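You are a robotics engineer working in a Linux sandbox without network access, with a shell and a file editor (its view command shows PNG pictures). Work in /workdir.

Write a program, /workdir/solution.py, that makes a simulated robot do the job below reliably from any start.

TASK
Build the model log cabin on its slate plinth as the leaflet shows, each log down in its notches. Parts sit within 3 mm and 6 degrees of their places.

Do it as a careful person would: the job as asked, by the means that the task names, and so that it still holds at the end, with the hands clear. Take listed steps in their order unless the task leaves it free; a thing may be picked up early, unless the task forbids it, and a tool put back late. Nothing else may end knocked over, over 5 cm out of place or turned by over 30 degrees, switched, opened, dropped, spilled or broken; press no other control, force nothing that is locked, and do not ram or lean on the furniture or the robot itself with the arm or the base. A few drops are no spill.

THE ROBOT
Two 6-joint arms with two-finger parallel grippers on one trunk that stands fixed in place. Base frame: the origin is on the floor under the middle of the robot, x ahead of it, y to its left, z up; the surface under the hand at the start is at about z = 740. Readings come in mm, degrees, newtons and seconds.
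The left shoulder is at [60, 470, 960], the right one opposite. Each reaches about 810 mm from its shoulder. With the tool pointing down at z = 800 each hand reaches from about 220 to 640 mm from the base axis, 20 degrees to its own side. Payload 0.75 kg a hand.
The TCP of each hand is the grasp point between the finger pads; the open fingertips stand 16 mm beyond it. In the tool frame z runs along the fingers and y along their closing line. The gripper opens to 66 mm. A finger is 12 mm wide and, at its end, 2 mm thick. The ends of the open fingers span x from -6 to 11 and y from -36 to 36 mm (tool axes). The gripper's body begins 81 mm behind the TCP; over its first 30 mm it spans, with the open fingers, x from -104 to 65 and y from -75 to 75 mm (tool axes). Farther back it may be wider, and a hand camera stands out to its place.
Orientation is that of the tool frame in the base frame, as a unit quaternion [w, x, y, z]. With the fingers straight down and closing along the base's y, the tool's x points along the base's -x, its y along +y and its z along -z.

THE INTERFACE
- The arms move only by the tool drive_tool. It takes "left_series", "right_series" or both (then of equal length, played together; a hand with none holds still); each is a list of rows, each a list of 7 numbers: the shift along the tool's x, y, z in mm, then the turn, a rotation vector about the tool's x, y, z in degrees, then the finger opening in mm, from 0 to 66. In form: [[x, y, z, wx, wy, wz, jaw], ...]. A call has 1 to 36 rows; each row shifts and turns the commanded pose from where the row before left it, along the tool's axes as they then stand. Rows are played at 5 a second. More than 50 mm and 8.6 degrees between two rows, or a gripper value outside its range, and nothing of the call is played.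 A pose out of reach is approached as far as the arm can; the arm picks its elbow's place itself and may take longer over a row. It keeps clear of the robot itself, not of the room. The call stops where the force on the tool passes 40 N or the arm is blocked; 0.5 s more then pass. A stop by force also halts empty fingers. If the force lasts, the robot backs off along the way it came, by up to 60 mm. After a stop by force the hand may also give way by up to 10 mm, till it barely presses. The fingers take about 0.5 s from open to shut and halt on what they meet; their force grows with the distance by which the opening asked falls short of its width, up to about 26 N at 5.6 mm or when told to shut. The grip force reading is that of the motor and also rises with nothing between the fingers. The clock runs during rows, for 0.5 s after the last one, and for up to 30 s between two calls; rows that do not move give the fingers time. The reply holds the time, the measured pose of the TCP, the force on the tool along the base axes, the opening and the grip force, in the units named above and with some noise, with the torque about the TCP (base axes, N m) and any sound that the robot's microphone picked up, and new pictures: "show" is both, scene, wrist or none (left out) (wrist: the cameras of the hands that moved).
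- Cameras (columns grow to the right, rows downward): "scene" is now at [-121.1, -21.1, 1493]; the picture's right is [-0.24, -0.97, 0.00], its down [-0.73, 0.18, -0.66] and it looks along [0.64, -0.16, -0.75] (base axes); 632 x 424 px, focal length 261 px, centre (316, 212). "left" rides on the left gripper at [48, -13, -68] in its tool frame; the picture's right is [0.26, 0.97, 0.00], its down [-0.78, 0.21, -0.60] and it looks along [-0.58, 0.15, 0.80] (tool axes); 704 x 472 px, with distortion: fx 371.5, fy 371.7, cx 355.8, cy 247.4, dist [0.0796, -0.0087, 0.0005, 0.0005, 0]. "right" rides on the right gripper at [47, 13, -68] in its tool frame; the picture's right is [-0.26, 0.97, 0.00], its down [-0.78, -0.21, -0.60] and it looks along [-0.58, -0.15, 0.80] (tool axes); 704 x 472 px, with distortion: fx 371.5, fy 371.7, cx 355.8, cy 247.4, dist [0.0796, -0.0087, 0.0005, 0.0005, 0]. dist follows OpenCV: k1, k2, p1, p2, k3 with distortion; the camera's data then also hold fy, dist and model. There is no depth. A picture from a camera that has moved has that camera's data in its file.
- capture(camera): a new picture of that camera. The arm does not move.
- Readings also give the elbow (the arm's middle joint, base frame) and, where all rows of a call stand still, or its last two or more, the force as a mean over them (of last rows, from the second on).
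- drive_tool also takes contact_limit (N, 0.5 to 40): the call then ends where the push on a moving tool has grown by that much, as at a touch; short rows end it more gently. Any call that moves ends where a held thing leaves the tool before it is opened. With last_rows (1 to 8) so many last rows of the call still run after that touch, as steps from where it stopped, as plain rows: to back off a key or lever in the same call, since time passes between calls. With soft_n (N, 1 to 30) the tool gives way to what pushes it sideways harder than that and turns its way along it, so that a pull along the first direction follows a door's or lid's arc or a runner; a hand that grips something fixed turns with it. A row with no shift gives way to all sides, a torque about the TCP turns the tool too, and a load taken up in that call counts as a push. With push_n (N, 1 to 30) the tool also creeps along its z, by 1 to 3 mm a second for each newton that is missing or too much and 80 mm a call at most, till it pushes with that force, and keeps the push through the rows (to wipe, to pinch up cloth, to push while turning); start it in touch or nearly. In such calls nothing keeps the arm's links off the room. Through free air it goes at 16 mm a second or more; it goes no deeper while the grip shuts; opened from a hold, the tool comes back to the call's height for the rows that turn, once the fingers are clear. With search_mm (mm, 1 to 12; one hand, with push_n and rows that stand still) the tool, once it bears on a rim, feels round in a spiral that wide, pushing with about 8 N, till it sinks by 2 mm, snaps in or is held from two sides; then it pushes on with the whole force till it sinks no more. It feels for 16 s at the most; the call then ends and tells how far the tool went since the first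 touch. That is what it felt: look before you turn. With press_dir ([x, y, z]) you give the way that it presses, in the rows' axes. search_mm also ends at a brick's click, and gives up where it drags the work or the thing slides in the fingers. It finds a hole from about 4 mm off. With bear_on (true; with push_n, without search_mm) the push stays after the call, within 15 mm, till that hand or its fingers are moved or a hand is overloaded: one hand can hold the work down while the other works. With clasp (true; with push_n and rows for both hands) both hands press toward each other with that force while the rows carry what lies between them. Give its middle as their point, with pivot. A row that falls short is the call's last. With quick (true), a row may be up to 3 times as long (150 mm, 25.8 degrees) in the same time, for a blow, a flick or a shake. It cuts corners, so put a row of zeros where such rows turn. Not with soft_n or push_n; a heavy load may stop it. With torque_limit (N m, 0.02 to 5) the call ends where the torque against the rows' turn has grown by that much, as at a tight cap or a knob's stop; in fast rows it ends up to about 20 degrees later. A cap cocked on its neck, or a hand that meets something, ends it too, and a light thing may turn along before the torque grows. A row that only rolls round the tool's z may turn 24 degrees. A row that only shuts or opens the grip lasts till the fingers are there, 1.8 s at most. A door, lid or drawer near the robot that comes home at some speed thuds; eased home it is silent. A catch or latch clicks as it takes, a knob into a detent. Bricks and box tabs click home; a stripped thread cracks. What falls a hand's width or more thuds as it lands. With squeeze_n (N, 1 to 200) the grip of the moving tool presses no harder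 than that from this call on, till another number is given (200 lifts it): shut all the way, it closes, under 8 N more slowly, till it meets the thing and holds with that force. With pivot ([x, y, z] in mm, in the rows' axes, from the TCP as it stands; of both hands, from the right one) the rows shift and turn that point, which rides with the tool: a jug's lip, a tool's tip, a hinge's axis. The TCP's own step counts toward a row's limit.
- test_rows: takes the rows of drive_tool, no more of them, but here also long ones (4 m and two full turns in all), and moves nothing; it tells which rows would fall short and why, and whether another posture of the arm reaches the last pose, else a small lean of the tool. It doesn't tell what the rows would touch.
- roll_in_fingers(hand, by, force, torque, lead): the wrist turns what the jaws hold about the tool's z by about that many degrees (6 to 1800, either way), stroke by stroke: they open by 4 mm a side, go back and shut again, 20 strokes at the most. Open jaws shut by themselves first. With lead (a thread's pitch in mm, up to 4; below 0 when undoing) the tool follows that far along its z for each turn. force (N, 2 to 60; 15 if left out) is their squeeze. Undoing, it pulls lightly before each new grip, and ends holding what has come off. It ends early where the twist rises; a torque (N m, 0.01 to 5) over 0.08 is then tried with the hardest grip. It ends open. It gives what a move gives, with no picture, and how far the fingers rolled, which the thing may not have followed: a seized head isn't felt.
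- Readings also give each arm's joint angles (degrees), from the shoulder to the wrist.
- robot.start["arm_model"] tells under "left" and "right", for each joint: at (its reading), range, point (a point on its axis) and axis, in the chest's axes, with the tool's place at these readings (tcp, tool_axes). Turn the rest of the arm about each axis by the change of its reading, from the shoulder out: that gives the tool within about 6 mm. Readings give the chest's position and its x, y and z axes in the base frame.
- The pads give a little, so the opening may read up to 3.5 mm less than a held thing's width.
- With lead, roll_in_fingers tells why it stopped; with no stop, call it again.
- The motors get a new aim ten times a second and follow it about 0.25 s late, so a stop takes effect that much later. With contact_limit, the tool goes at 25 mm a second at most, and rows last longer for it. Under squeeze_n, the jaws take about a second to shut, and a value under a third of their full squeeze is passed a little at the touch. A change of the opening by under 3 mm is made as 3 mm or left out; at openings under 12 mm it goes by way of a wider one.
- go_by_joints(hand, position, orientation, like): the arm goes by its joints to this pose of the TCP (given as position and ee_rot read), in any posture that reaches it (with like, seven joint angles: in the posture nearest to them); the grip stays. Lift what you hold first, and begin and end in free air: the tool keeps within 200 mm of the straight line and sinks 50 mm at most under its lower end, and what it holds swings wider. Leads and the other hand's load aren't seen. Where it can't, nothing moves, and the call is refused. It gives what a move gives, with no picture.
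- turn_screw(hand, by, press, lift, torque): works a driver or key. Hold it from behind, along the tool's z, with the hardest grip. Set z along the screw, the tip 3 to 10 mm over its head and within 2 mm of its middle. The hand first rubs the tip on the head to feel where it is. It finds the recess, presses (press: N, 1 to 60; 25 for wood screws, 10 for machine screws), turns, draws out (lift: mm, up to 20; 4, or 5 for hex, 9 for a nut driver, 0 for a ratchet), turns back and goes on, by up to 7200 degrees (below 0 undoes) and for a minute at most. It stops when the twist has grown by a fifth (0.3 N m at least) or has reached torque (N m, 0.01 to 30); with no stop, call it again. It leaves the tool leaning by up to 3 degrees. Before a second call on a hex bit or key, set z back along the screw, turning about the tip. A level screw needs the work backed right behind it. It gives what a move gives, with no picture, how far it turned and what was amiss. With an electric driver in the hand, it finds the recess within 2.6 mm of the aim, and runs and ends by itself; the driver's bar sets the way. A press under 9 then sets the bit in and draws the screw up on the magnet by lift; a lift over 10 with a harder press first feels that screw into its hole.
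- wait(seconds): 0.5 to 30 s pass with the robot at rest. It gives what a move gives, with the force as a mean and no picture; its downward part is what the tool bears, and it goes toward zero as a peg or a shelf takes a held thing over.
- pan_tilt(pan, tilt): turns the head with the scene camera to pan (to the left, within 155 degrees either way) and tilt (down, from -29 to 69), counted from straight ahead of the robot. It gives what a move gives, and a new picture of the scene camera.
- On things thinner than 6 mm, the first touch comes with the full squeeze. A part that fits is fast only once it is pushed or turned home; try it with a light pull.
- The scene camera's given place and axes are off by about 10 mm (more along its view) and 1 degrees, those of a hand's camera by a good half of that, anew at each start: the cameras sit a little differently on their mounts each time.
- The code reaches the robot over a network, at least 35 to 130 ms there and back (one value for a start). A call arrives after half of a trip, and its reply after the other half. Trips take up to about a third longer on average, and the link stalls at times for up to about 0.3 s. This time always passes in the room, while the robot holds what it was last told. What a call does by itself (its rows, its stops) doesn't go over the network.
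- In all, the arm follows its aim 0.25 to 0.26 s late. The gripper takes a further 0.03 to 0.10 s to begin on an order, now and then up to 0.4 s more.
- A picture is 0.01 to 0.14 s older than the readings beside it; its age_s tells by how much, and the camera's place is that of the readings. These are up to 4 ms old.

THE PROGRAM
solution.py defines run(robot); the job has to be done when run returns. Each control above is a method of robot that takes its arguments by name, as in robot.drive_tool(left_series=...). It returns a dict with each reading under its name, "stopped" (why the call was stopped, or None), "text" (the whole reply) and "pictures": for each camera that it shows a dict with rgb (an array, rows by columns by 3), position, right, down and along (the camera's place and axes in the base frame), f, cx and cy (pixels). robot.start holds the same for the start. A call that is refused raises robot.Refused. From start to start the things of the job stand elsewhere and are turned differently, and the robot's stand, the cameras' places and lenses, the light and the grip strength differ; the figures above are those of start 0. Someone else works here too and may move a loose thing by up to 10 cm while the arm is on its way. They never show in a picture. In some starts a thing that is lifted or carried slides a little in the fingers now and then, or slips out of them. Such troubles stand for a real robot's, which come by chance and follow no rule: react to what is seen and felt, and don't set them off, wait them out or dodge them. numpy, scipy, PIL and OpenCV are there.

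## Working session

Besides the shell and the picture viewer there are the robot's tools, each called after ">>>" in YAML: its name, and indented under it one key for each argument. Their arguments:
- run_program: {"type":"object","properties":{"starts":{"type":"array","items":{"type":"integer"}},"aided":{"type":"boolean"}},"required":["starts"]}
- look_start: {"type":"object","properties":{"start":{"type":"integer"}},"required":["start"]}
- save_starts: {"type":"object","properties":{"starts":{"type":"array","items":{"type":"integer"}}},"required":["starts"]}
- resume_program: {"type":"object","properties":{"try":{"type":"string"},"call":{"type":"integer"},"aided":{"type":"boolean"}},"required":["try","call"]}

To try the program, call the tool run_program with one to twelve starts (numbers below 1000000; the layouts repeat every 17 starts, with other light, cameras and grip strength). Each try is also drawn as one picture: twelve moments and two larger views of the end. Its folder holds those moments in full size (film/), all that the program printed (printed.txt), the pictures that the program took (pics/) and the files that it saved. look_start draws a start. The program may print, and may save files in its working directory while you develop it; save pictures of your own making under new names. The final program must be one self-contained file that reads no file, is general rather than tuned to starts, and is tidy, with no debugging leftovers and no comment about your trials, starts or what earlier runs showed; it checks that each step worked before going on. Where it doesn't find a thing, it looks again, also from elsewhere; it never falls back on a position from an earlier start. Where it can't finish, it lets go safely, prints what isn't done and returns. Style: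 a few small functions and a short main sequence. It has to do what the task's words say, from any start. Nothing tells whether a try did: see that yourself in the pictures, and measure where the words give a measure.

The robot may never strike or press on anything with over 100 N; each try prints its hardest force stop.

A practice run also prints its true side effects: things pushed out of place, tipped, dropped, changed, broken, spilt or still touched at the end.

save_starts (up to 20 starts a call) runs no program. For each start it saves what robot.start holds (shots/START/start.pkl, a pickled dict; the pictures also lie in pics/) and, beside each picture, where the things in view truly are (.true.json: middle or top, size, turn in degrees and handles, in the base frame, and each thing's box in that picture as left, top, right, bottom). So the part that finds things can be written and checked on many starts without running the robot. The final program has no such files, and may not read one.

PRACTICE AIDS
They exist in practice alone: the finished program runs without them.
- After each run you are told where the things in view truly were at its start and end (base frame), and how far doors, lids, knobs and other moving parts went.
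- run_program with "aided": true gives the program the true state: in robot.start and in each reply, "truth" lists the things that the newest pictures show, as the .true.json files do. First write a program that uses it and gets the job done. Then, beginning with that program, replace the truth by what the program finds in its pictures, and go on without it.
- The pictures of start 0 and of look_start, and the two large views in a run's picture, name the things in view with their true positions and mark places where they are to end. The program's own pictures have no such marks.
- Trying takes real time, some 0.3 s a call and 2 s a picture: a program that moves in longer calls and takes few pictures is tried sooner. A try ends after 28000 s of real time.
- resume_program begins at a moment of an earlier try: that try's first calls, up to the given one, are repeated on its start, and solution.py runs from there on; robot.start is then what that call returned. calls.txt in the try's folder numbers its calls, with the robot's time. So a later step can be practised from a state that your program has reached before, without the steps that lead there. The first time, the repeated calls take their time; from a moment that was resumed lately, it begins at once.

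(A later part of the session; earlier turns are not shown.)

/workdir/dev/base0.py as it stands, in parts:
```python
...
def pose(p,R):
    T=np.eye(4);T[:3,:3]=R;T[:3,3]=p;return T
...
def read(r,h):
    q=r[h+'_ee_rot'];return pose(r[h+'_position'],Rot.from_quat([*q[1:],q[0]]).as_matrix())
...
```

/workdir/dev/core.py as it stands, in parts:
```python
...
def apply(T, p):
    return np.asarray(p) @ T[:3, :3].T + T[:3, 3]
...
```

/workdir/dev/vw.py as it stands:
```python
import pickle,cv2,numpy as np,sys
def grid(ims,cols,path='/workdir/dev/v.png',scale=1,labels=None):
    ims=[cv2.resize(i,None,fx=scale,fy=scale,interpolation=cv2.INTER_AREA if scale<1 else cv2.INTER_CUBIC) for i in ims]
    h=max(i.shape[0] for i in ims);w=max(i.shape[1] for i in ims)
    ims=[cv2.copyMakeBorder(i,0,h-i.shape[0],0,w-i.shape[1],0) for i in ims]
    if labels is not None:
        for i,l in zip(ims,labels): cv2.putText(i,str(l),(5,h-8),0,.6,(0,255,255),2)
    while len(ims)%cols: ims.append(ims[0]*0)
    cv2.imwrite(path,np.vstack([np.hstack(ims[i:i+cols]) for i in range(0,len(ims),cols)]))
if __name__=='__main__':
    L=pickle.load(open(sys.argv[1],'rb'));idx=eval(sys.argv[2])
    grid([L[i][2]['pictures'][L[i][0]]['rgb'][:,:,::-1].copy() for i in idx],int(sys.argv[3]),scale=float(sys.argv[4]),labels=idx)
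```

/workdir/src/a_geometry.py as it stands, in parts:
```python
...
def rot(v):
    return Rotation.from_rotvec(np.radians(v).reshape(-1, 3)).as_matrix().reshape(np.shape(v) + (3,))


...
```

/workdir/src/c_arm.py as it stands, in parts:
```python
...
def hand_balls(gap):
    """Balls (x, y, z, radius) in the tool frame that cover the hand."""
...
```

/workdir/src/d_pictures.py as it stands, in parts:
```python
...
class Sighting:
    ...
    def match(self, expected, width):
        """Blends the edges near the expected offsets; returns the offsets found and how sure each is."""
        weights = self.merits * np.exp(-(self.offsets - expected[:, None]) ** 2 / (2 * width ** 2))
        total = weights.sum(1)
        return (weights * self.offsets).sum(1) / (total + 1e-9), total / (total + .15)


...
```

```bash
cd /workdir/runs; grep -H "  hold" 01[6-9]_*/out.txt | tr -d '[]' | awk '{m=0; for(i=5;i<=10;i++){v=$i<0?-$i:$i; if(v>m)m=v}; if (m>2.6||$4<0.55) print}' | sed 's#/out.txt:##; s/  */ /g'; grep -c "  hold" 019_*/out.txt
```

```text
016_start0 hold 0.73 -0.65 -0.18 0.83 0.01 -0.53 0.01 vs nominal -0.5 -0.06 -0.12 0.01 -0.59 0.24 call 80
016_start0 hold 0.69 -0.62 0.06 -0.09 -0.31 0.59 -0.05 vs nominal -1.12 0.01 -0.2 -0.31 0. 0.19 call 88
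016_start0 hold 0.65 0.07 0.04 -0.18 -0.14 0.05 -0.01 vs nominal -1.05 0.05 -0.38 -0.44 0.05 0.18 call 93
016_start0 hold 0.61 0.09 -0.01 -0.16 -0.06 0.23 -0.07 vs nominal -0.96 0.04 -0.54 -0.5 0.28 0.11 call 110
016_start0 hold 0.69 -0.14 0.11 0.64 -0.32 -0.26 -0.03 vs nominal -0.31 -0.03 -0.39 -0. -0.44 0.18 call 143
016_start0 hold 0.67 -0.5 -0.01 0.11 -0. 0.44 -0.09 vs nominal -0.81 -0.04 -0.28 -0.01 0. 0.08 call 148
016_start0 hold 0.67 -0. 0.05 -0.14 -0.17 -0.01 -0.02 vs nominal -0.81 0.01 -0.42 -0.17 -0. 0.06 call 154
016_start0 hold 0.60 0.03 -0.03 -0.18 0.03 0.53 0.01 vs nominal -0.78 -0.02 -0.59 -0.14 0.52 0.07 call 168
016_start0 hold 0.45 0.56 -0.19 -1.36 -0.52 0.04 0.23 vs nominal 0.89 0.26 -1.02 -0.13 0.02 0.22 call 204
016_start0 hold 0.34 -0.48 -0.03 -0.33 0.01 -0.96 0.09 vs nominal 0.41 0.23 -1.35 -0.12 -0.94 0.31 call 210
016_start0 hold 0.42 -0.39 0.09 0. -0.16 -0.55 -0.18 vs nominal 0.02 0.32 -1.35 -0.28 -1.49 0.13 call 217
016_start0 hold 0.39 0.33 -0. 0.03 -0.09 -0.43 0.15 vs nominal 0.35 0.32 -1.32 -0.37 -1.93 0.29 call 235
016_start0 hold 0.48 0.81 1.03 2.63 1.39 1.99 1.25 vs nominal 4.56 -3.52 2.87 1.69 2.18 1.9 call 273
016_start0 hold 0.51 0.8 -0.01 -0.04 0.02 0.47 0.05 vs nominal 5.36 -3.52 2.83 1.72 2.64 1.94 call 278
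016_start0 hold 0.31 1.33 0.03 -0.1 -0.08 0.53 0.1 vs nominal 6.68 -3.5 2.73 1.65 3.17 2.04 call 283
016_start0 hold 0.33 -1.07 0.18 -0.21 -0.02 0.96 0.21 vs nominal 5.62 -3.32 2.52 1.64 4.14 2.24 call 301
016_start0 hold 0.77 -1.1 0.2 1.1 -0.03 -0.51 -0.03 vs nominal -0.72 -0.12 2.03 0.21 -0.57 -0.04 call 332
016_start0 hold 0.59 -0.18 0.19 1.5 -0.09 1.18 0.02 vs nominal -0.9 0.07 3.53 0.12 0.6 -0.02 call 339
016_start0 hold 0.59 -0.26 -0.08 0.46 -0.12 0.13 0.07 vs nominal -1.16 -0.01 3.99 0. 0.73 0.05 call 344
016_start0 hold 0.44 0.02 -0.03 -0.12 0.05 0.58 -0.07 vs nominal -1.14 -0.04 3.87 0.05 1.32 -0.02 call 355
016_start0 hold 0.70 -1. 0.91 1.93 -0.06 -0.86 -0.04 vs nominal -0.86 -0.21 1.24 -0.22 -0.74 0.01 call 389
016_start0 hold 0.63 -0.4 0.18 0.93 0.04 0.94 -0.03 vs nominal -1.26 -0.03 2.17 -0.19 0.2 -0.02 call 396
016_start0 hold 0.59 -0.28 -0.01 0.18 -0.03 0.03 0.04 vs nominal -1.54 -0.05 2.34 -0.21 0.23 0.02 call 401
016_start0 hold 0.49 1.11 0.02 -0.31 0.04 4.87 -0.2 vs nominal -0.42 -0.03 2.03 -0.17 5.1 -0.18 call 414
016_start0 hold 0.78 -0.1 0.59 -0.99 -0.16 -1.13 0.19 vs nominal 0.18 -0.21 -0.84 -0.01 -0.89 0.18 call 510
016_start0 hold 0.59 -0.09 0.06 0.52 0.26 -0.41 0.08 vs nominal 0.09 -0.15 -0.32 0.25 -1.29 0.26 call 512
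016_start0 hold 0.43 0.4 -0.3 0.22 0.32 -1.85 -0.19 vs nominal 0.67 0.35 -0.64 0.65 -1.75 -0.49 call 533
016_start0 hold 0.73 -0.01 -0.05 -0.48 -0.11 0.71 0.24 vs nominal 0.66 0.3 -1.13 0.54 -1.04 -0.25 call 537
016_start0 hold 0.74 -0.02 -0.02 0.02 0.08 0.05 0.03 vs nominal 0.65 0.28 -1.1 0.62 -0.99 -0.22 call 542
016_start0 hold 0.77 0.25 -0.24 -0.96 -0.22 -1.3 0.3 vs nominal 0.9 0.04 -2.06 0.41 -2.29 0.09 call 553
016_start0 hold 0.06 0.4 -0.03 -0.35 0.07 0. 0. vs nominal 2.33 -4.85 0.47 0.38 -0.26 0.38 call 595
016_start0 hold 0.14 0.69 -0.06 0.13 -0.02 0.24 -0.17 vs nominal 3.02 -4.9 0.6 0.36 -0.02 0.2 call 599
016_start0 hold 0.14 2.01 0. 0.03 -0.15 2.8 -0.04 vs nominal 5.02 -4.9 0.63 0.22 2.78 0.16 call 604
016_start0 hold 0.41 4.67 0.45 1.66 0.17 -2.54 0.15 vs nominal 9.7 -4.45 2.29 0.38 0.23 0.32 call 624
016_start0 hold 0.71 0.3 -0.21 0.13 -0.27 -0.35 0.33 vs nominal -0.32 0.06 -0.16 -0.12 -0.67 0.06 call 655
016_start0 hold 0.63 -0.65 -0.03 0.19 -0.13 0.26 -0.04 vs nominal -0.97 0.04 0.03 -0.25 -0.41 0.02 call 660
016_start0 hold 0.59 0.03 -0.01 -0.02 0. 0.1 -0.09 vs nominal -0.94 0.03 0.01 -0.25 -0.31 -0.07 call 667
016_start0 hold 0.42 0.77 0.01 -0.25 0.11 4.29 -0.09 vs nominal -0.17 0.04 -0.24 -0.14 3.98 -0.15 call 679
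016_start0 hold 0.75 -0.54 0.21 0.37 -0.29 -0.2 -0.02 vs nominal -0.15 -0.14 -0.07 0.01 -0.14 0.1 call 710
016_start0 hold 0.60 0.19 0.02 -0.18 0.11 0.21 -0.09 vs nominal 0.03 -0.12 -0.24 0.13 0.07 0. call 715
016_start0 hold 0.59 0.03 0.04 -0.21 0.09 0.05 -0.09 vs nominal 0.07 -0.09 -0.45 0.22 0.12 -0.09 call 720
016_start0 hold 0.60 -0.1 -0.01 -0.11 0.39 0.83 0.04 vs nominal -0.03 -0.1 -0.56 0.61 0.95 -0.05 call 732
016_start0 hold 0.75 0.01 0.04 -0.15 -0.05 -1.02 -0.33 vs nominal -0.32 -0.07 -3.31 0.2 -1.26 0.06 call 769
016_start0 hold 0.53 0. -0.12 -0.1 0.48 0.45 -0.13 vs nominal -0.32 -0.19 -3.41 0.68 -0.81 -0.08 call 771
016_start0 hold 0.67 -0.51 -0.03 0.02 0.06 -0.84 0.01 vs nominal -1.26 -0.02 -0.19 0.08 -1.14 -0.33 call 791
016_start0 hold 0.66 -0.06 -0.08 -0.1 0.24 -0.15 -0.03 vs nominal -1.32 -0.11 -0.29 0.32 -1.29 -0.37 call 796
016_start0 hold 0.57 -0.03 -0.1 0.31 0.17 -0.02 0. vs nominal -1.35 -0.21 0.02 0.49 -1.31 -0.37 call 801
016_start0 hold 0.45 -0.14 -0.18 -0.61 0.25 -0.95 0.17 vs nominal -1.5 -0.39 -0.59 0.75 -2.26 -0.2 call 812
016_start0 hold 0.74 -0.32 0.11 -1.03 -0.22 -1.13 -0.18 vs nominal -0.31 0.72 -1.84 -0.29 -1.28 -0.45 call 885
016_start0 hold 0.38 -0. 0.03 0.04 0.41 -0.38 -0.07 vs nominal -0.32 0.76 -1.79 0.12 -1.65 -0.53 call 887
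017_start0 hold 0.53 0.53 0.16 0.01 0.03 0.07 0.32 -0.05 vs nominal -0.61 0.24 -2.81 -0.08 -2.24 0.04 call 892
017_start0 hold 0.53 0.53 -0.14 0.01 0.05 -0.08 1.1 -0.04 vs nominal 1.65 0.14 -0.24 0.17 2.93 -0.06 call 943
017_start0 hold 0.54 0.54 0.06 0.01 -0.28 -0.08 -0.56 0.09 vs nominal 1.7 0.16 -0.52 0.09 2.37 0.03 call 956
017_start0 hold 0.48 0.48 -1.36 0.32 1.1 0.2 -2.07 0.1 vs nominal -1.44 0.32 1.57 0.2 -1.99 0.1 call 1308
017_start0 hold 0.37 0.38 -1.98 -0.01 1.74 0. 1.45 0.35 vs nominal -2.81 -0.01 0.71 0. 1.3 0.35 call 1390
017_start0 hold 0.23 0.53 0.57 -0.17 -8.98 -0.72 0.4 0.29 vs nominal -0.98 -0.07 -8.92 -1.04 1.1 0.4 call 1467
017_start0 hold 0.46 0.52 -3. -0.3 0.33 -0.26 -1.14 -0.18 vs nominal -3.98 -0.37 -8.59 -1.3 -0.04 0.2 call 1483
017_start0 hold 0.49 0.49 0.43 -0.15 0.37 0.06 -0.73 -0.22 vs nominal -3.55 -0.52 -8.22 -1.25 -0.77 -0.03 call 1512
017_start0 hold 0.54 0.54 -0.56 -0.06 0.05 0.12 -0.29 0.02 vs nominal -4.26 -0.67 -8.13 -1.05 -2.32 0.01 call 1560
017_start0 hold 0.47 0.48 3.52 0.09 -0.7 0.12 -2.58 -0.19 vs nominal -0.74 -0.58 -8.83 -0.94 -4.89 -0.21 call 1580
017_start0 hold 0.50 0.52 -4.31 0.22 -1.79 0.1 -0.75 0.16 vs nominal -5.18 -0.45 -10.29 -0.87 -5.96 0.15 call 1634
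017_start0 hold 0.49 0.49 -0.28 -0.1 -0.26 -0.13 -1.65 0.15 vs nominal -5.54 -0.62 -10.02 -1. -8.15 0.25 call 1682
017_start0 hold 0.45 0.48 -4.23 0.11 -1.51 0.03 -0.92 0.01 vs nominal -9.76 -0.51 -11.53 -0.97 -9.07 0.24 call 1711
017_start0 hold 0.55 0.55 -13.27 -0.25 -0.9 -0.08 1.68 0.39 vs nominal -23.03 -0.76 -12.43 -1.01 -7.39 0.65 call 1728
017_start0 hold 0.52 0.52 0.29 -0.06 -0.8 -0.41 -0.66 0.28 vs nominal -22.74 -0.81 -13.23 -1.4 -8.05 0.95 call 1757
017_start0 hold 0.54 0.54 -0.09 -0.1 -0.34 0.07 -0.86 0.01 vs nominal -23.03 -0.99 -13.5 -1.27 -9.37 0.89 call 1802
017_start0 hold 0.60 0.60 2.1 -0.17 -1.09 -0.23 -3.2 0.07 vs nominal -20.93 -1.16 -14.58 -1.53 -12.57 0.94 call 1821
017_start0 hold 0.46 0.46 0.18 -0.04 0.01 -0.02 -0.44 -0.1 vs nominal -20.75 -1.21 -14.58 -1.57 -13.01 0.84 call 1826
017_start0 hold 0.41 0.49 -2.09 -0.11 -0.25 -0.05 0.04 -0.02 vs nominal -22.85 -1.32 -14.83 -1.62 -12.97 0.82 call 1855
017_start0 hold 0.44 0.44 0.02 -0. -0.05 -0.08 -0.2 0.09 vs nominal -23.03 -1.32 -14.97 -1.69 -12.6 0.93 call 1899
017_start0 hold 0.54 0.54 0.19 -0. 0.06 0.04 0.19 0.01 vs nominal -22.84 -1.32 -14.91 -1.64 -12.42 0.94 call 1915
017_start0 hold 0.50 0.50 -0.03 -0.02 0.12 -0.01 -0.18 -0.03 vs nominal -22.87 -1.35 -14.78 -1.66 -12.59 0.91 call 1944
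017_start0 hold 0.48 0.48 -0.1 0.01 0.05 -0. 0.51 0.03 vs nominal -22.97 -1.34 -14.74 -1.65 -12.08 0.95 call 1959
017_start0 hold 0.46 0.46 -0.26 -0.02 -0.05 -0.09 0.05 0.07 vs nominal -23.24 -1.35 -14.79 -1.73 -12.04 1.03 call 1988
018_start2 hold 0.66 0.66 1.47 0.16 -2.98 -0.51 0.45 0.32 call 364
018_start4 hold 0.64 0.64 0.93 0.09 -1.25 -0.55 2.96 -0.37 call 255
018_start4 hold 0.72 0.72 2.88 -0.22 -5.41 -1.31 1.78 -0.53 call 390
018_start4 hold 0.61 0.61 -0.75 0.06 -3.54 -1.31 0.66 -0.17 call 523
019_start10 hold 0.70 0.70 -5.97 -0.32 1.78 -0.54 -0.25 -0.46 call 728
019_start10 hold 0.65 0.65 -3.55 -2.81 -0.2 0.31 1.04 -0.54 call 876
019_start10 hold 0.61 0.61 -1.9 -3.35 -0.36 0.5 0.92 0.43 call 1172
019_start10 hold 0.66 0.66 -0.5 -0.41 3.44 -0.22 -0.64 -0.7 call 1294
019_start10 hold 0.49 0.49 0.38 -0.04 0.14 -0.65 0.01 0.19 call 1368
019_start10 hold 0.38 0.38 1.13 -0.02 0.5 -0.15 1.45 0.01 call 1397
019_start10 hold 0.74 0.74 1.67 -0.22 -3.64 -0.78 0.63 -0.25 call 1444
019_start10 hold 0.73 0.73 -1.57 -0.52 0.22 -0.11 -3.7 -0.37 call 1791
019_start10 hold 0.74 0.74 2.31 -0.25 -4.95 -0.3 0.21 0.1 call 1893
019_start10 hold 0.65 0.65 1.38 0.18 -3.54 0.49 -0.76 -0.22 call 1925
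019_start13 hold 0.60 0.60 0.08 -0.13 -3.15 0.05 0.79 0.38 call 522
019_start3 hold 0.77 0.77 -2.98 0.06 2.13 0.32 -1.07 0.06 call 260
019_start6 hold 0.44 0.45 -2.3 0.44 -19.05 -0.5 14.47 -0.37 call 323
019_start6 hold 0.49 0.52 -4.28 -0.6 -19.23 0.12 9.69 0.36 call 361
019_start6 hold 0.50 0.51 -0.51 0.39 7.54 -0.31 -8.87 -0.23 call 396
019_start6 hold 0.71 0.71 -3.93 -0.09 0.63 0.23 1.72 -0.55 call 802
019_start6 hold 0.70 0.70 1.63 -0.06 3.65 0.25 -0.5 -0.06 call 1088
019_start7 hold 0.75 0.75 -3.09 0.03 0.96 0.17 -0.29 0.07 call 257
019_start7 hold 0.76 0.76 -0.1 -0.09 2.84 0.06 -0.11 0.17 call 513
019_start7 hold 0.51 0.51 2.82 0.23 -1.24 -0.15 1.28 -0.24 call 567
019_start7 hold 0.60 0.60 0.72 1.49 2.78 0.08 1.51 -0.59 call 1255
019_start7 hold 0.71 0.71 -1.31 -0.09 3.65 0.07 -0.92 -0.04 call 1284
019_start7 hold 0.72 0.72 -0.87 -0.15 3.51 0.11 0.15 0.04 call 1419
019_start10/out.txt:53
019_start13/out.txt:21
019_start3/out.txt:20
019_start6/out.txt:36
019_start7/out.txt:34
019_start8/out.txt:22
```

```bash
cd /workdir; cat > dev/t35.py <<'E'
import sys;sys.path.insert(0,'/workdir/dev')
from off import *
import re
from scipy.optimize import differential_evolution as de
D=[]
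for run in ('021_start8','022_start8'):
    L=open(f'/workdir/runs/{run}/out.txt').read().splitlines()
    for i,l in enumerate(L):
        m=re.match(r'(\w+) y (\S+) z (\S+) cant (\S+) spin (\S+) lean (\S+) jaw (\S+) -> \((\S+), " meet',l)
        if m:
            y,z,c,s,le,j,x=map(float,m.groups()[1:])
            if run[2]=='1' and i<len(L)-2: j=66
            if c<=32 and z<=800: D.append((y,z,c,s,le,j,x))
D=np.array(D);print(len(D))
C=[]
for y,z,c,s,le,j,x in D:
    B=hand_balls(j);T=pose((x,y,z),rot(c*Y)@rot(90*Z)@rot(le*Y)@rot(s*Z)@rot(180*Y));C.append(np.c_[apply(T,B[:,:3]),B[:,3]])
C=np.array(C)
def gaps(p):
    F,H,R,H2=p
    d1=np.maximum(C[...,0]-F,C[...,2]-H)-C[...,3]
    d2=np.maximum(np.hypot(C[...,0]-60,np.abs(C[...,1])-470)-R,C[...,2]-H2)-C[...,3]
    return np.minimum(d1,d2).min(1)
r=de(lambda p:(gaps(p)**2).mean(),[(150,200),(800,880),(60,130),(830,950)],seed=0,tol=1e-4);print(r.x,r.fun**.5)
g=gaps(r.x)
for d,e in zip(D,g):
    if abs(e)>3.5: print(d,round(e,1))
E
python dev/t35.py
```

```text
100
[176.43 826.6  109.04 863.53] 2.34938367531007
[-540.  766.    0.   90.    0.   66.  274.] 8.9
[-540.  766.    0.  270.    0.   66.  228.] -8.6
[-540.  766.   30.  270.    0.   66.  188.] -5.8
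[-440.  766.    0.    0.    0.   45.  245.] -4.6
[-440.  766.    0.    0.    0.   35.  245.] -4.6
[-550.  766.   16.    0.    0.   35.  212.] 4.4
[-440.  766.    0.    0.    0.   27.  245.] -4.6
[-550.  766.   16.    0.    0.   27.  212.] 5.3
[-300.  766.   16.    0.  -30.   27.  219.] 5.2
[-300.  766.   16.    0.   30.   27.  219.] 5.2
```

```bash
cd /workdir/src; wc -l *.py; cat a_geometry.py b_parts.py c_arm.py
```

```text
   59 a_geometry.py
  210 b_parts.py
   15 build.py
  187 c_arm.py
  304 d_pictures.py
  119 e_bench.py
    5 ed.py
  198 f_finding.py
   94 g_planning.py
  205 h_skills.py
  138 i_main.py
   64 x_arm0.py
   34 x_exp4.py
   17 x_exp5.py
    9 x_exp6.py
   21 x_exp7.py
   33 x_exp8.py
    5 x_exp9.py
    9 x_fix16.py
    8 x_low.py
   40 x_rec.py
 1774 total
"""Builds the model log cabin from the parts on the table, guided by the hand cameras. Units: mm and degrees."""
import itertools
from collections import namedtuple
from contextlib import suppress
from functools import cache, cached_property

import cv2
import numpy as np
from numpy.linalg import inv, norm
from scipy.linalg import block_diag
from scipy.spatial import ConvexHull
from scipy.spatial.distance import cdist
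from scipy.spatial.transform import Rotation

X, Y, Z = np.eye(3)


class Failed(Exception):
    """A step did not work."""


# ---------------------------------------------------------------- geometry

def unit(v):
    return v / np.maximum(norm(v, axis=-1, keepdims=True), 1e-9)


def rot(v):
    return Rotation.from_rotvec(np.radians(v).reshape(-1, 3)).as_matrix().reshape(np.shape(v) + (3,))


def pose(p=(0, 0, 0), R=np.eye(3)):
    T = np.zeros(np.broadcast_shapes(np.shape(p)[:-1], R.shape[:-2]) + (4, 4))
    T[..., :3, :3], T[..., :3, 3], T[..., 3, 3] = R, p, 1
    return T


def turn(v):
    return pose(R=rot(v))


def apply(T, p):
    return np.asarray(p) @ np.swapaxes(T[..., :3, :3], -1, -2) + (T[..., None, :3, 3] if np.ndim(p) > 1 else T[..., :3, 3])


def nudge(T, d):
    """T shifted by d[:3] and turned by d[3:6] about its own origin."""
    return pose(T[..., :3, 3] + d[..., :3], rot(d[..., 3:6]) @ T[..., :3, :3])


def offset(A, B):
    """The nudge that takes B to A."""
    R = A[..., :3, :3] @ np.swapaxes(B[..., :3, :3], -1, -2)
    return np.concatenate([A[..., :3, 3] - B[..., :3, 3], Rotation.from_matrix(R).as_rotvec(degrees=True)], -1)


def meet(eye, rays, height):
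    """Where rays from the eye come down to a height."""
    return eye + rays * ((height - eye[2]) / np.minimum(rays[..., 2], -1e-3))[..., None]


# ---------------------------------------------------------------- the kit

TABLE = 740.
FLOORS = TABLE + np.array([0, 9.3, 16.2])  # the table, the trays and the slate
WOOD, LOG, SLATE, WHITE, PAPER, GREY, PALE, RED, GREEN, GOLD, BLUE, BLACK, MASK = range(13)
# For each paint: log(red / green), log(green / blue), the spread of these, and its usual brightness.
PAINT = np.array([[.22, .32, .07, 150], [.48, .33, .09, 130], [-.05, .03, .05, 105], [.02, .03, .05, 200],
                  [.02, .01, .05, 210], [-.02, -.04, .05, 100], [-.02, -.02, .05, 130], [.72, .17, .13, 90],
                  [-.3, .25, .1, 85], [.2, 1., .3, 140], [-.4, -.55, .25, 80], [.02, .03, .15, 35],
                  [.02, .03, .15, 35]], np.float32)
PAD = np.array([3.3, 0, 9.])  # where a part sits between the fingers, in the tool frame


class Shape:
    """A union of painted convex pieces, each given by its corners."""

    def __init__(self, pieces):
        self.pieces = [(paint, ConvexHull(corners)) for paint, corners in pieces]
        self.paints = np.array([paint for paint, _ in pieces])
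        self.corners = np.vstack([corners for _, corners in pieces])
        self.low, self.high = self.corners.min(0), self.corners.max(0)
        self.size = norm(self.high - self.low)
        self.faces = [h.equations[np.unique(h.equations.round(3) + 0., axis=0, return_index=True)[1]]
                      for _, h in self.pieces]
        self.starts = np.cumsum([0] + [len(f) for f in self.faces[:-1]])
        self.planes = np.vstack(self.faces).astype(np.float32)

    def distances(self, p):
        """How far the points lie outside each piece."""
        return np.maximum.reduceat(p @ self.planes[:, :3].T + self.planes[:, 3], self.starts, 1)

    def paint_at(self, p):
        d = self.distances(p)
        return np.where(d.min(1) < 1e-3, self.paints[d.argmin(1)], -1)

    @cached_property
    def edges(self):
        """Points along the edges that can show, and the edges' directions there."""
        points, ways = [], []
        for (_, hull), faces in zip(self.pieces, self.faces):
            on = np.abs(hull.points @ faces[:, :3].T + faces[:, 3]) < 1e-3
            for i, j in zip(*np.nonzero(np.triu(on.T.astype(int) @ on, 1) > 1)):
                a, b = max(itertools.combinations(hull.points[on[:, i] & on[:, j]], 2), key=lambda e: norm(e[0] - e[1]))
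                n = int(min(norm(b - a) / 2 + .4, 12 + norm(b - a) / 8))
                points += [a + (b - a) * (s + .5) / n for s in range(n)]
                ways += [unit(b - a)] * n
        points, ways = np.array(points), np.array(ways)
        side = .2 * unit(np.cross(ways, [.31, .57, .76]))
        ring = np.array([self.paint_at(points + np.cos(t) * side + np.sin(t) * np.cross(ways, side))
                         for t in np.arange(24) * np.pi / 12])
        air = (ring < 0).sum(0)
        shows = (air > 0) & ((air != 12) | (np.where(ring < 0, 99, ring).min(0) != ring.max(0)))
        return points[shows], ways[shows]

    @cached_property
    def skin(self):
        """Points spread over the surface in random order, with their normals and paints."""
        rng = np.random.default_rng(0)
        corners = np.vstack([h.points[h.simplices] for _, h in self.pieces])
        normals = np.vstack([h.equations[:, :3] for _, h in self.pieces])
        paints = np.concatenate([[paint] * len(h.simplices) for paint, h in self.pieces])
        area = norm(np.cross(corners[:, 1] - corners[:, 0], corners[:, 2] - corners[:, 0]), axis=1)
        share = area / np.sqrt(np.bincount(paints, area)[paints]) * (paints != MASK)
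        k = rng.choice(len(area), 4000, p=share / share.sum())
        points = np.einsum('nk,nkc->nc', rng.dirichlet([.7] * 3, len(k)), corners[k])
        bare = np.flatnonzero(self.paint_at(points + .3 * normals[k]) < 0)[:600]
        return points[bare], normals[k[bare]], paints[k[bare]]

    def cast(self, T, rays):
        """Depth, paint and normal of the first surface on each ray; T is the pose in the camera's frame."""
        normals = (self.planes[:, :3] @ T[:3, :3].T).astype(np.float32)
        slope = rays.astype(np.float32) @ normals.T + np.float32(1e-12)
        t = (normals @ T[:3, 3] - self.planes[:, 3]).astype(np.float32) / slope
        front = np.where(slope < 0, t, -np.inf)
        enter = np.maximum.reduceat(front, self.starts, 1)
        leave = np.minimum.reduceat(np.where(slope < 0, np.inf, t), self.starts, 1)
        enter[(enter > leave) | (enter < 0)] = np.inf
        depth = enter.min(1)
        return depth, self.paints[enter.argmin(1)], normals[(front == depth[:, None]).argmax(1)]


class Kind(Shape):
    """A sort of thing: how many there are, the paint it is spotted by, the ways it can rest and the turns that leave it
    looking the same, how it can be gripped, and how deep it goes into its seat."""

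    def __init__(self, name, count, paint, pieces, rests=(), alike=(), grips=(), entry=0):
        super().__init__(pieces)
        self.name, self.count, self.paint, self.grips, self.entry = name, count, paint, grips, entry
        self.rests, self.alike = rot([0 * Z, *rests]), turn([0 * Z, *alike])
        if grips:
            tools, self.widths, self.costs = map(np.array, zip(*grips))
            self.tools = self.alike[:, None] @ tools


def grips(points, width, leans, about=(0, 0, 0), cost=0.):
    """Tool pose in a part's frame, width and cost of grips from above that close along y, lean about that line and are
    then turned by about."""
    return [(pose(point, rot(about) @ rot(lean * Y) @ rot(spin * Z) @ rot(180 * Y)) @ pose(-PAD), width, cost)
            for point in points for lean in leans for spin in (0, 180)]


def box(x, y, z):
    return np.array(list(itertools.product(*[v if np.ndim(v) else (-v, v) for v in (x, y, z)])), float)


def lathe(radii, heights):
    return np.array([(r * np.cos(t), r * np.sin(t), z) for r, z in np.broadcast(radii, heights)
                     for t in np.arange(12) * np.pi / 6])


def frame(paint, outer, inner, z, at=(0, 0, 0)):
    walls = box(outer[0], (inner[1], outer[1]), z), box((inner[0], outer[0]), inner[1], z)
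    return [(paint, wall * [s, s, 1] + at) for wall in walls for s in (1, -1)]


def between_notches(half, notch):
    return (-half, -notch - 10.6), (10.6 - notch, notch - 10.6), (notch + 10.6, half)


def log(half, notch, at=(0, 0, 0)):
    ribs = [np.vstack([box(x, 8.85, [s * 5.]), box(x, 4.5, [s * 9.35])])
            for x in between_notches(half, notch) for s in (1, -1)]
    return [(LOG, piece + at) for piece in [np.vstack([box(half, 9.85, 4), box(half, 8.85, 5)]), *ribs]]


def log_kind(name, count, half, notch):
    holds = [grip for x in (0, notch - 21, 21 - notch) for roll in (0, 45, 90, 135) for lean in range(-30, 31, 15)
             for grip in grips([rot(roll * X) @ (x, 0, abs(lean) / 10)], 19.7, [lean], roll * X, 3 * (x != 0) + (lean / 25) ** 2)]
    return Kind(name, count, LOG, log(half, notch), [45 * X, 90 * X, 135 * X], [180 * X, 180 * Y, 180 * Z], holds, 4.4)


def gable():
    feet = [box(x, 9.65, (0, 4.3)) for x in between_notches(62.5, 40.15)]
    side = np.vstack([box([10.8], 9.65, (4.3, 44.7)), box([62.5], 9.65, (4.3, 13.5))])
    return [(LOG, piece) for piece in [box(10.8, 9.65, (4.3, 28.9)), side, side * [-1, 1, 1], *feet]]


def roof():
    side = np.vstack([box(90.2, [0], (43.9, 47.9)), box(90.2, [70.2], [4.3]), box(90.2, [68.5], [0])])
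    return [(GREY, side), (GREY, side * [1, -1, 1]), (RED, box((-90, 31.8), 5.7, (43.9, 62.8))),
            (PALE, box(11.5, 11.5, (38, 50)) + 52 * X), *frame(PALE, (16.1, 16.1), (11.5, 11.5), (38, 60.8), 52 * X)]


def flagpole():
    bands = (WHITE, 0, 92.1), (GOLD, 92.1, 103.7), (BLUE, 103.7, 116.3), (WHITE, 116.3, 124)
    ball = np.radians(range(-75, 76, 30))
    return [(paint, lathe(4.15, z)) for paint, *z in bands] + [(GOLD, lathe(4.9 * np.cos(ball), 126.9 + 4.9 * np.sin(ball)))]


def plinth():
    return [(SLATE, box(120, (-107.2, 82.6), (3.5, 16.2))), *log(80, 58, (0, 40.15, SILL)), *log(80, 58, (0, -40.15, SILL)),
            (WHITE, lathe(11.2, (16.2, 34.8)) + SOCKET), (BLACK, lathe(4.4, (34, 34.82)) + SOCKET),
            *frame(WHITE, (21.5, 7.7), (17.5, 3.5), (16.2, 26.6), SLOT), (WHITE, box(21.4, (-80.6, -66.4), (16.2, 21.6)))]


def finger(side, gap=0):
    def section(z, back, strut):
        middle, half, face = 3.61 - .077 * (16 - z), 4.8 + .282 * (16 - z), .1 * (15 - z)
        return box((middle + strut * half, middle + strut * (half - 9.6)), (face, back), [z])
    struts = [(BLACK, np.vstack([section(z, back, s) for z, back in ((15.64, 2.1), (-29.85, 21.75), (-42, 26.2))]))
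              for s in (1, -1)]
    knuckle = np.vstack([box((-x, x), (2, 28), [z]) for x, z in ((21, -36), (30, -46), (34, -55), (34, -66), (28, -82))])
    return [(paint, (piece + gap / 2 * Y) * [1, side, 1]) for paint, piece in [*struts, (MASK, knuckle)]]


# The plinth's frame lies on the table under the middle of the cabin; the door faces -y.
SILL, COURSE, SOCKET, SLOT = 16.65, 10., np.array([-97.1, -84.4, 0]), np.array([0, -58.7, 0])
PLINTH = Kind('plinth', 1, SLATE, plinth())
LEAFLET = Kind('leaflet', 1, PAPER, [(PAPER, np.vstack([box((0, 3), 210, [0]), box((148, 151), 210, [259])])),
                                     (MASK, np.vstack([box((3, 178), 210, [0]), box([151], 210, [259])]))])
LONG = log_kind('long log', 7, 80, 58)
SHORT = log_kind('short log', 6, 62.5, 40.15)
GABLE = Kind('gable', 2, LOG, gable(), [90 * X], [180 * Z], entry=4.4,
             grips=grips([19 * Z], 19.3, range(-30, 31, 15)) + grips([14.5 * Z], 28.9, [0], 90 * X, cost=3)
             + grips([(32, 0, 17), (-32, 0, 17)], 19.3, range(0, 360, 30), cost=3))
ROOF = Kind('roof', 1, RED, roof(), entry=5, grips=grips([(2, 0, 56)], 11.4, range(-30, 31, 15)))
DOOR = Kind('door', 1, GREEN, [(GREEN, box(16.7, 2.86, (0, 57.5))), (WHITE, box(9.3, 2.9, (35, 51)))], [90 * X], [180 * Z],
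            entry=9.3, grips=grips([48 * Z], 33.4, range(-60, 61, 10), 90 * Z) + grips([(0, 4.5, 40)], 33.4, [90], 90 * Z, 3)
            + grips([50 * Z], 5.7, range(-60, 61, 20)) + grips([10 * Z], 5.7, range(90, 271, 30), cost=2))
CHIMNEY = Kind('chimney', 1, RED, [(RED, box(10.9, 10.9, (0, 43.5))), (WHITE, box(13, 13, (43.5, 47)))], [87 * X],
               [a * Z for a in (90, 180, 270)], entry=10.5,
               grips=grips([44 * Z], 26, range(-90, 91, 15)) + grips([12 * Z], 21.8, range(60, 301, 30), cost=2))
FLAGPOLE = Kind('flagpole', 1, BLUE, flagpole(), [90 * X], [a * Z for a in range(20, 360, 20)], entry=17.5,
                grips=grips([70 * Z, 108 * Z], 8.2, range(0, 121, 15)))
STANDS = {DOOR: Kind('door holder', 0, WOOD, frame(MASK, (22.8, 8.7), (19, 5), (0, 10.2))),
          FLAGPOLE: Kind('pole holder', 0, WOOD, frame(MASK, (14, 14), (5, 5), (0, 19.5)))}
KINDS = [PLINTH, LEAFLET, ROOF, CHIMNEY, DOOR, FLAGPOLE, GABLE, LONG, SHORT]
FINGERS = {side: Shape(finger(side)) for side in (1, -1)}
PALM = Shape([(BLACK, box(38, 75, (-112, -81))), (BLACK, box((-104, 65), 32, (-230, -81)))])


Step = namedtuple('Step', 'kind seat bearers')


def leaflet_steps():
    """The parts in the leaflet's order, each with its pose in the plinth's frame and the steps that it rests on."""
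    steps, eaves = [], SILL + 6 * COURSE + 1
    for course in range(1, 7):
        z, below = SILL + course * COURSE, range(len(steps))[-2:]
        steps += [Step(SHORT, pose((58 * s, 0, z), rot(90 * Z)), below) if course % 2
                  else Step(LONG, pose((0, 40.15 * s, z)), below) for s in (1, -1)]
    return steps + [Step(DOOR, pose(SLOT + 17.3 * Z), ()),
                    *(Step(GABLE, pose((x, 0, eaves), rot(90 * Z)), (10, 11)) for x in (58, -58)),
                    Step(LONG, pose((eaves + 33.9) * Z), (13, 14)), Step(ROOF, pose((eaves + 9) * Z), (13, 14, 15)),
                    Step(CHIMNEY, pose((52, 0, eaves + 59.1)), (16,)), Step(FLAGPOLE, pose(SOCKET + 17.3 * Z), ())]


STEPS = leaflet_steps()


# ---------------------------------------------------------------- the arms

LOWEST, HIGHEST = np.array([-170, -60, 18, -165, 12, -168]), np.array([170, 76, 160, 165, 120, 168])
SAG = np.array([0, 1.1, .2, 0, 0, 0])  # how far a joint hangs behind its aim
SLACK = np.array([.6, 1.3, .7, .3, .3, .3])  # how far a joint's aim must turn back before the joint follows
BODY = np.array([(x, y, -99, 23) for x in (-20, 20) for y in range(-58, 59, 29)]
                + [(50, -8, -76, 24), (50, 8, -76, 24), (-50, 0, -112, 35), (-78, 0, -108, 35), (-70, 0, -140, 35),
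                   (0, 0, -135, 48), (0, 0, -170, 48), (0, 0, -205, 45)])


def hand_balls(gap):
    """Balls (x, y, z, radius) in the tool frame that cover the hand."""
    balls = []
    for back in (1.2, 4, 8, 13, 20, 29, 40, 54, 70, 86):
        radius, half = min(1.05 + .215 * back, 14), max(8.5, 5.5 + .282 * back)
        balls += [(2.6 - .04 * back + x * (half - .8 * radius), y * (gap / 2 + radius), 16 - back, radius)
                  for x in (-1, 0, 1) for y in (-1, 1)]
    return np.vstack([balls, BODY])


def strain(q):
    """What a posture costs: more near full stretch or a straight wrist, infinite beyond the joints' ranges."""
    cost = (np.maximum(55 - q[..., 2], 0) / 15) ** 2 + (np.maximum(30 - q[..., 4], 0) / 15) ** 2 + (q[..., 5] / 160) ** 6
    return np.where(((q > LOWEST) & (q < HIGHEST)).all(-1), cost, np.inf)


class Arm:
    """One arm. q holds the joint angles as read and aim as commanded; error is what the pictures have taught about
    the arm's base, the zeros of its joints and the camera's mount."""

    def __init__(self, robot, name):
        self.robot, self.name = robot, name
        model = robot.start['arm_model'][name]
        points = np.vstack([np.array(model['point'])[[1, 3, 5]], model['tcp']])
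        self.shoulder = points[0] + robot.start['chest position']
        self.lengths = norm(np.diff(points, axis=0), axis=1)
        self.error, self.jaw = np.zeros(18), 66.
        self.load = self.grip = self.hold = None
        self.read(robot.start)
        self.aim = self.q
        self.mount = inv(self.pose) @ camera_pose(robot.start['pictures'][name])
        self.colours, self.balance = [], None
        self.home = self.ik(pose((340, .68 * self.shoulder[1], 980), rot(180 * Y)))

    def elbow_and_wrist(self, q):
        a = np.radians(q)[..., None]
        out = np.cos(a[..., 0, :]) * X + np.sin(a[..., 0, :]) * Y
        upper, fore = (np.sin(t) * out + np.cos(t) * Z for t in (a[..., 1, :], a[..., 1, :] + a[..., 2, :]))
        elbow = self.shoulder + self.lengths[0] * upper
        return elbow, elbow + self.lengths[1] * fore

    def fk(self, q):
        wrist = Rotation.from_euler('XYX', q[..., 3:], degrees=True).as_matrix()
        R = rot(q[..., :1] * Z) @ rot((q[..., 1:2] + q[..., 2:3] - 90) * Y) @ wrist @ rot(90 * Y)
        return pose(self.elbow_and_wrist(q)[1] + self.lengths[2] * R[..., 2], R)

    def ik(self, T):
        upper, fore, hand = self.lengths
        w = T[..., :3, 3] - hand * T[..., :3, 2] - self.shoulder
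        bend = np.arccos(np.clip(((w ** 2).sum(-1) - upper ** 2 - fore ** 2) / (2 * upper * fore), -1, 1))
        lean = np.arctan2(norm(w[..., :2], axis=-1), w[..., 2]) - np.arctan2(fore * np.sin(bend), upper + fore * np.cos(bend))
        q = np.degrees(np.stack([np.arctan2(w[..., 1], w[..., 0]), lean, bend], -1))
        R = rot((90 - q[..., 1:2] - q[..., 2:]) * Y) @ rot(-q[..., :1] * Z) @ T[..., :3, :3] @ rot(-90 * Y)
        wrist = [np.arctan2(R[..., 1, 0], -R[..., 2, 0]), np.arccos(np.clip(R[..., 0, 0], -1, 1)),
                 np.arctan2(R[..., 0, 1], R[..., 0, 2])]
        return np.concatenate([q, np.degrees(np.stack(wrist, -1))], -1)

    def base(self, error):
        return nudge(pose(self.shoulder), error) @ pose(-self.shoulder)

    def camera(self, q, error):
        return self.base(error) @ self.fk(q + error[..., 6:12]) @ nudge(np.eye(4), error[..., 12:]) @ self.mount

    def tool(self, q):
        """Where the tool truly is at these readings."""
        return self.base(self.error) @ self.fk(q + self.error[6:12])

    def solve(self, T):
        """The readings at which the tool truly is at T."""
        return self.ik(inv(self.base(self.error)) @ T) - self.error[6:12]

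    @property
    def eye(self):
        return nudge(np.eye(4), self.error[12:]) @ self.mount

    @property
    def pose(self):
        return self.tool(self.q)

    @property
    def at_home(self):
        return norm(self.q - self.home) < 6

    def balls(self, q, gap, loaded=False):
        """Centres, for each posture, and radii of balls that cover the hand, the forearm and maybe the load."""
        hand = hand_balls(gap)
        if loaded and self.load:
            hand = np.vstack([hand, np.c_[apply(self.hold, self.load.kind.skin[0][:150]), np.full(150, 2)]])
        forearm = np.linspace(*self.elbow_and_wrist(q), 7, axis=-2)[..., 1:-1, :]
        return np.concatenate([apply(self.tool(q), hand[:, :3]), forearm], -2), np.r_[hand[:, 3], [40] * 5]

    def read(self, reply):
        facing = Rotation.from_quat(np.roll(reply[self.name + '_ee_rot'], -1)).as_matrix()
        self.q = self.ik(pose(reply[self.name + '_position'], facing))
        self.gap = reply[self.name + '_finger_gap']
        if self.load:
            self.load.T = self.pose @ self.hold

    def ramp(self, postures, stride=45):
        """Steps, each short enough for one row, from the first of these postures through the others."""
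        path = []
        for a, b in itertools.pairwise(postures):
            T = self.fk(np.linspace(a, b, 11))
            shift, swing = 10 * norm(offset(T[1:], T[:-1]).reshape(-1, 2, 3), axis=2).max(0)
            path += list(np.linspace(a, b, 2 + int(max(shift, 5.5 * swing, 4 * np.abs(b - a).max()) / stride))[1:])

    def rows(self, path):
        T = self.fk(np.array([self.aim, *path]))
        steps = offset(inv(T[:-1]) @ T[1:], np.eye(4)).round(5)
        return {self.name + '_series': np.c_[steps, np.full(len(path), self.jaw)].tolist()}

    def play(self, aims, stride=45):
        """Drives through these aims, and checks that nothing stopped the arm and that the load is still held."""
        path = self.ramp([self.aim, *aims], stride)
        for first in range(0, len(path), 36):
            leg = path[first:first + 36]
            reply = self.robot.drive_tool(**self.rows(leg))
            self.read(reply)
            self.aim = self.q - SAG if reply['stopped'] else leg[-1]
            if reply['stopped']: P('STOPPED', reply['text']) ##
            if self.load and self.gap < self.load.kind.widths[self.grip] / 3:
                self.load = None
                raise Failed(f'the {self.name} hand lost its part')
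            if reply['stopped']:
                raise Failed(f'the {self.name} arm stopped: {reply["stopped"]}')

    def move(self, postures):
        """Goes through these postures, allowing for sag and friction."""
        path = self.ramp([self.q, *postures], 40)
        aims = path - SAG + SLACK / 2 * np.tanh(5 * np.diff([self.q, *path], axis=0))
        self.play([*aims, aims[-1]])

    def set_jaw(self, gap):
        self.jaw = float(np.clip(gap, 0, 66))
        self.play([self.aim] * 2)

    def resync(self):
        """Makes sure that the robot's aim is the one reckoned here, which a stop leaves in doubt."""
        T = self.fk(self.aim)
        self.read(self.robot.go_by_joints(hand=self.name, position=T[:3, 3].tolist(),
                                          orientation=np.roll(Rotation.from_matrix(T[:3, :3]).as_quat(), 1).tolist()))

    def allows(self, postures):
        """Whether the robot would go through these postures without meeting itself."""
        path = self.ramp([self.aim, *postures])
        return not any('fall short' in key for key in self.robot.test_rows(**self.rows(path[::-len(path) // 30][::-1])))

    def to_go(self, goal, way, point):
        """How far a point of the tool has yet to go along the way, and the nudge that would bring it into line."""
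        off = offset(goal @ pose(point), self.pose @ pose(point))
        return off[:3] @ way, off - np.r_[(off[:3] @ way) * way, 0, 0, 0]

    def take_up_slack(self, way):
        """Turns the aims of the big joints till each one that a move along the way needs has begun to follow."""
        onward = (self.solve(pose(way) @ self.pose) - self.q) * [1, 1, 1, 0, 0, 0]
        behind = np.sign(onward) * (np.abs(onward) > .06)
        for _ in range(12):
            if not behind.any():
                break
            step, before = .2 * SLACK + np.maximum(behind * (self.q - SAG - self.aim), 0), self.q
            self.play([self.aim + step * behind])
            P('    slack', behind[:3], self.aim - self.q, self.pose[:3, 3]) ##
            behind *= behind * (self.q - before) < .4 * step

    def creep(self, step, off, point):
        """One short step that also makes up for a part of the nudge off. Friction holds the big joints back, so
        small errors are left to the wrist."""
        aim = self.tool(self.aim) @ pose(point)
        lever, axis = aim[:3, 3] - self.elbow_and_wrist(self.aim)[1], aim[:3, 2]
        spin = (off[3:] @ axis) * axis
        tilt = unit(off[3:] - spin) * max(norm(off[3:] - spin) - .6, 0)
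        lean = .7 * np.degrees(np.cross(lever, off[:3])) / (lever @ lever)
        mend = .75 * off if norm(off[:3]) > 2.2 else .45 * np.r_[off[:3], spin + tilt + lean]
        self.play([self.solve(nudge(pose(step) @ aim, mend) @ pose(-point))], 8)
```

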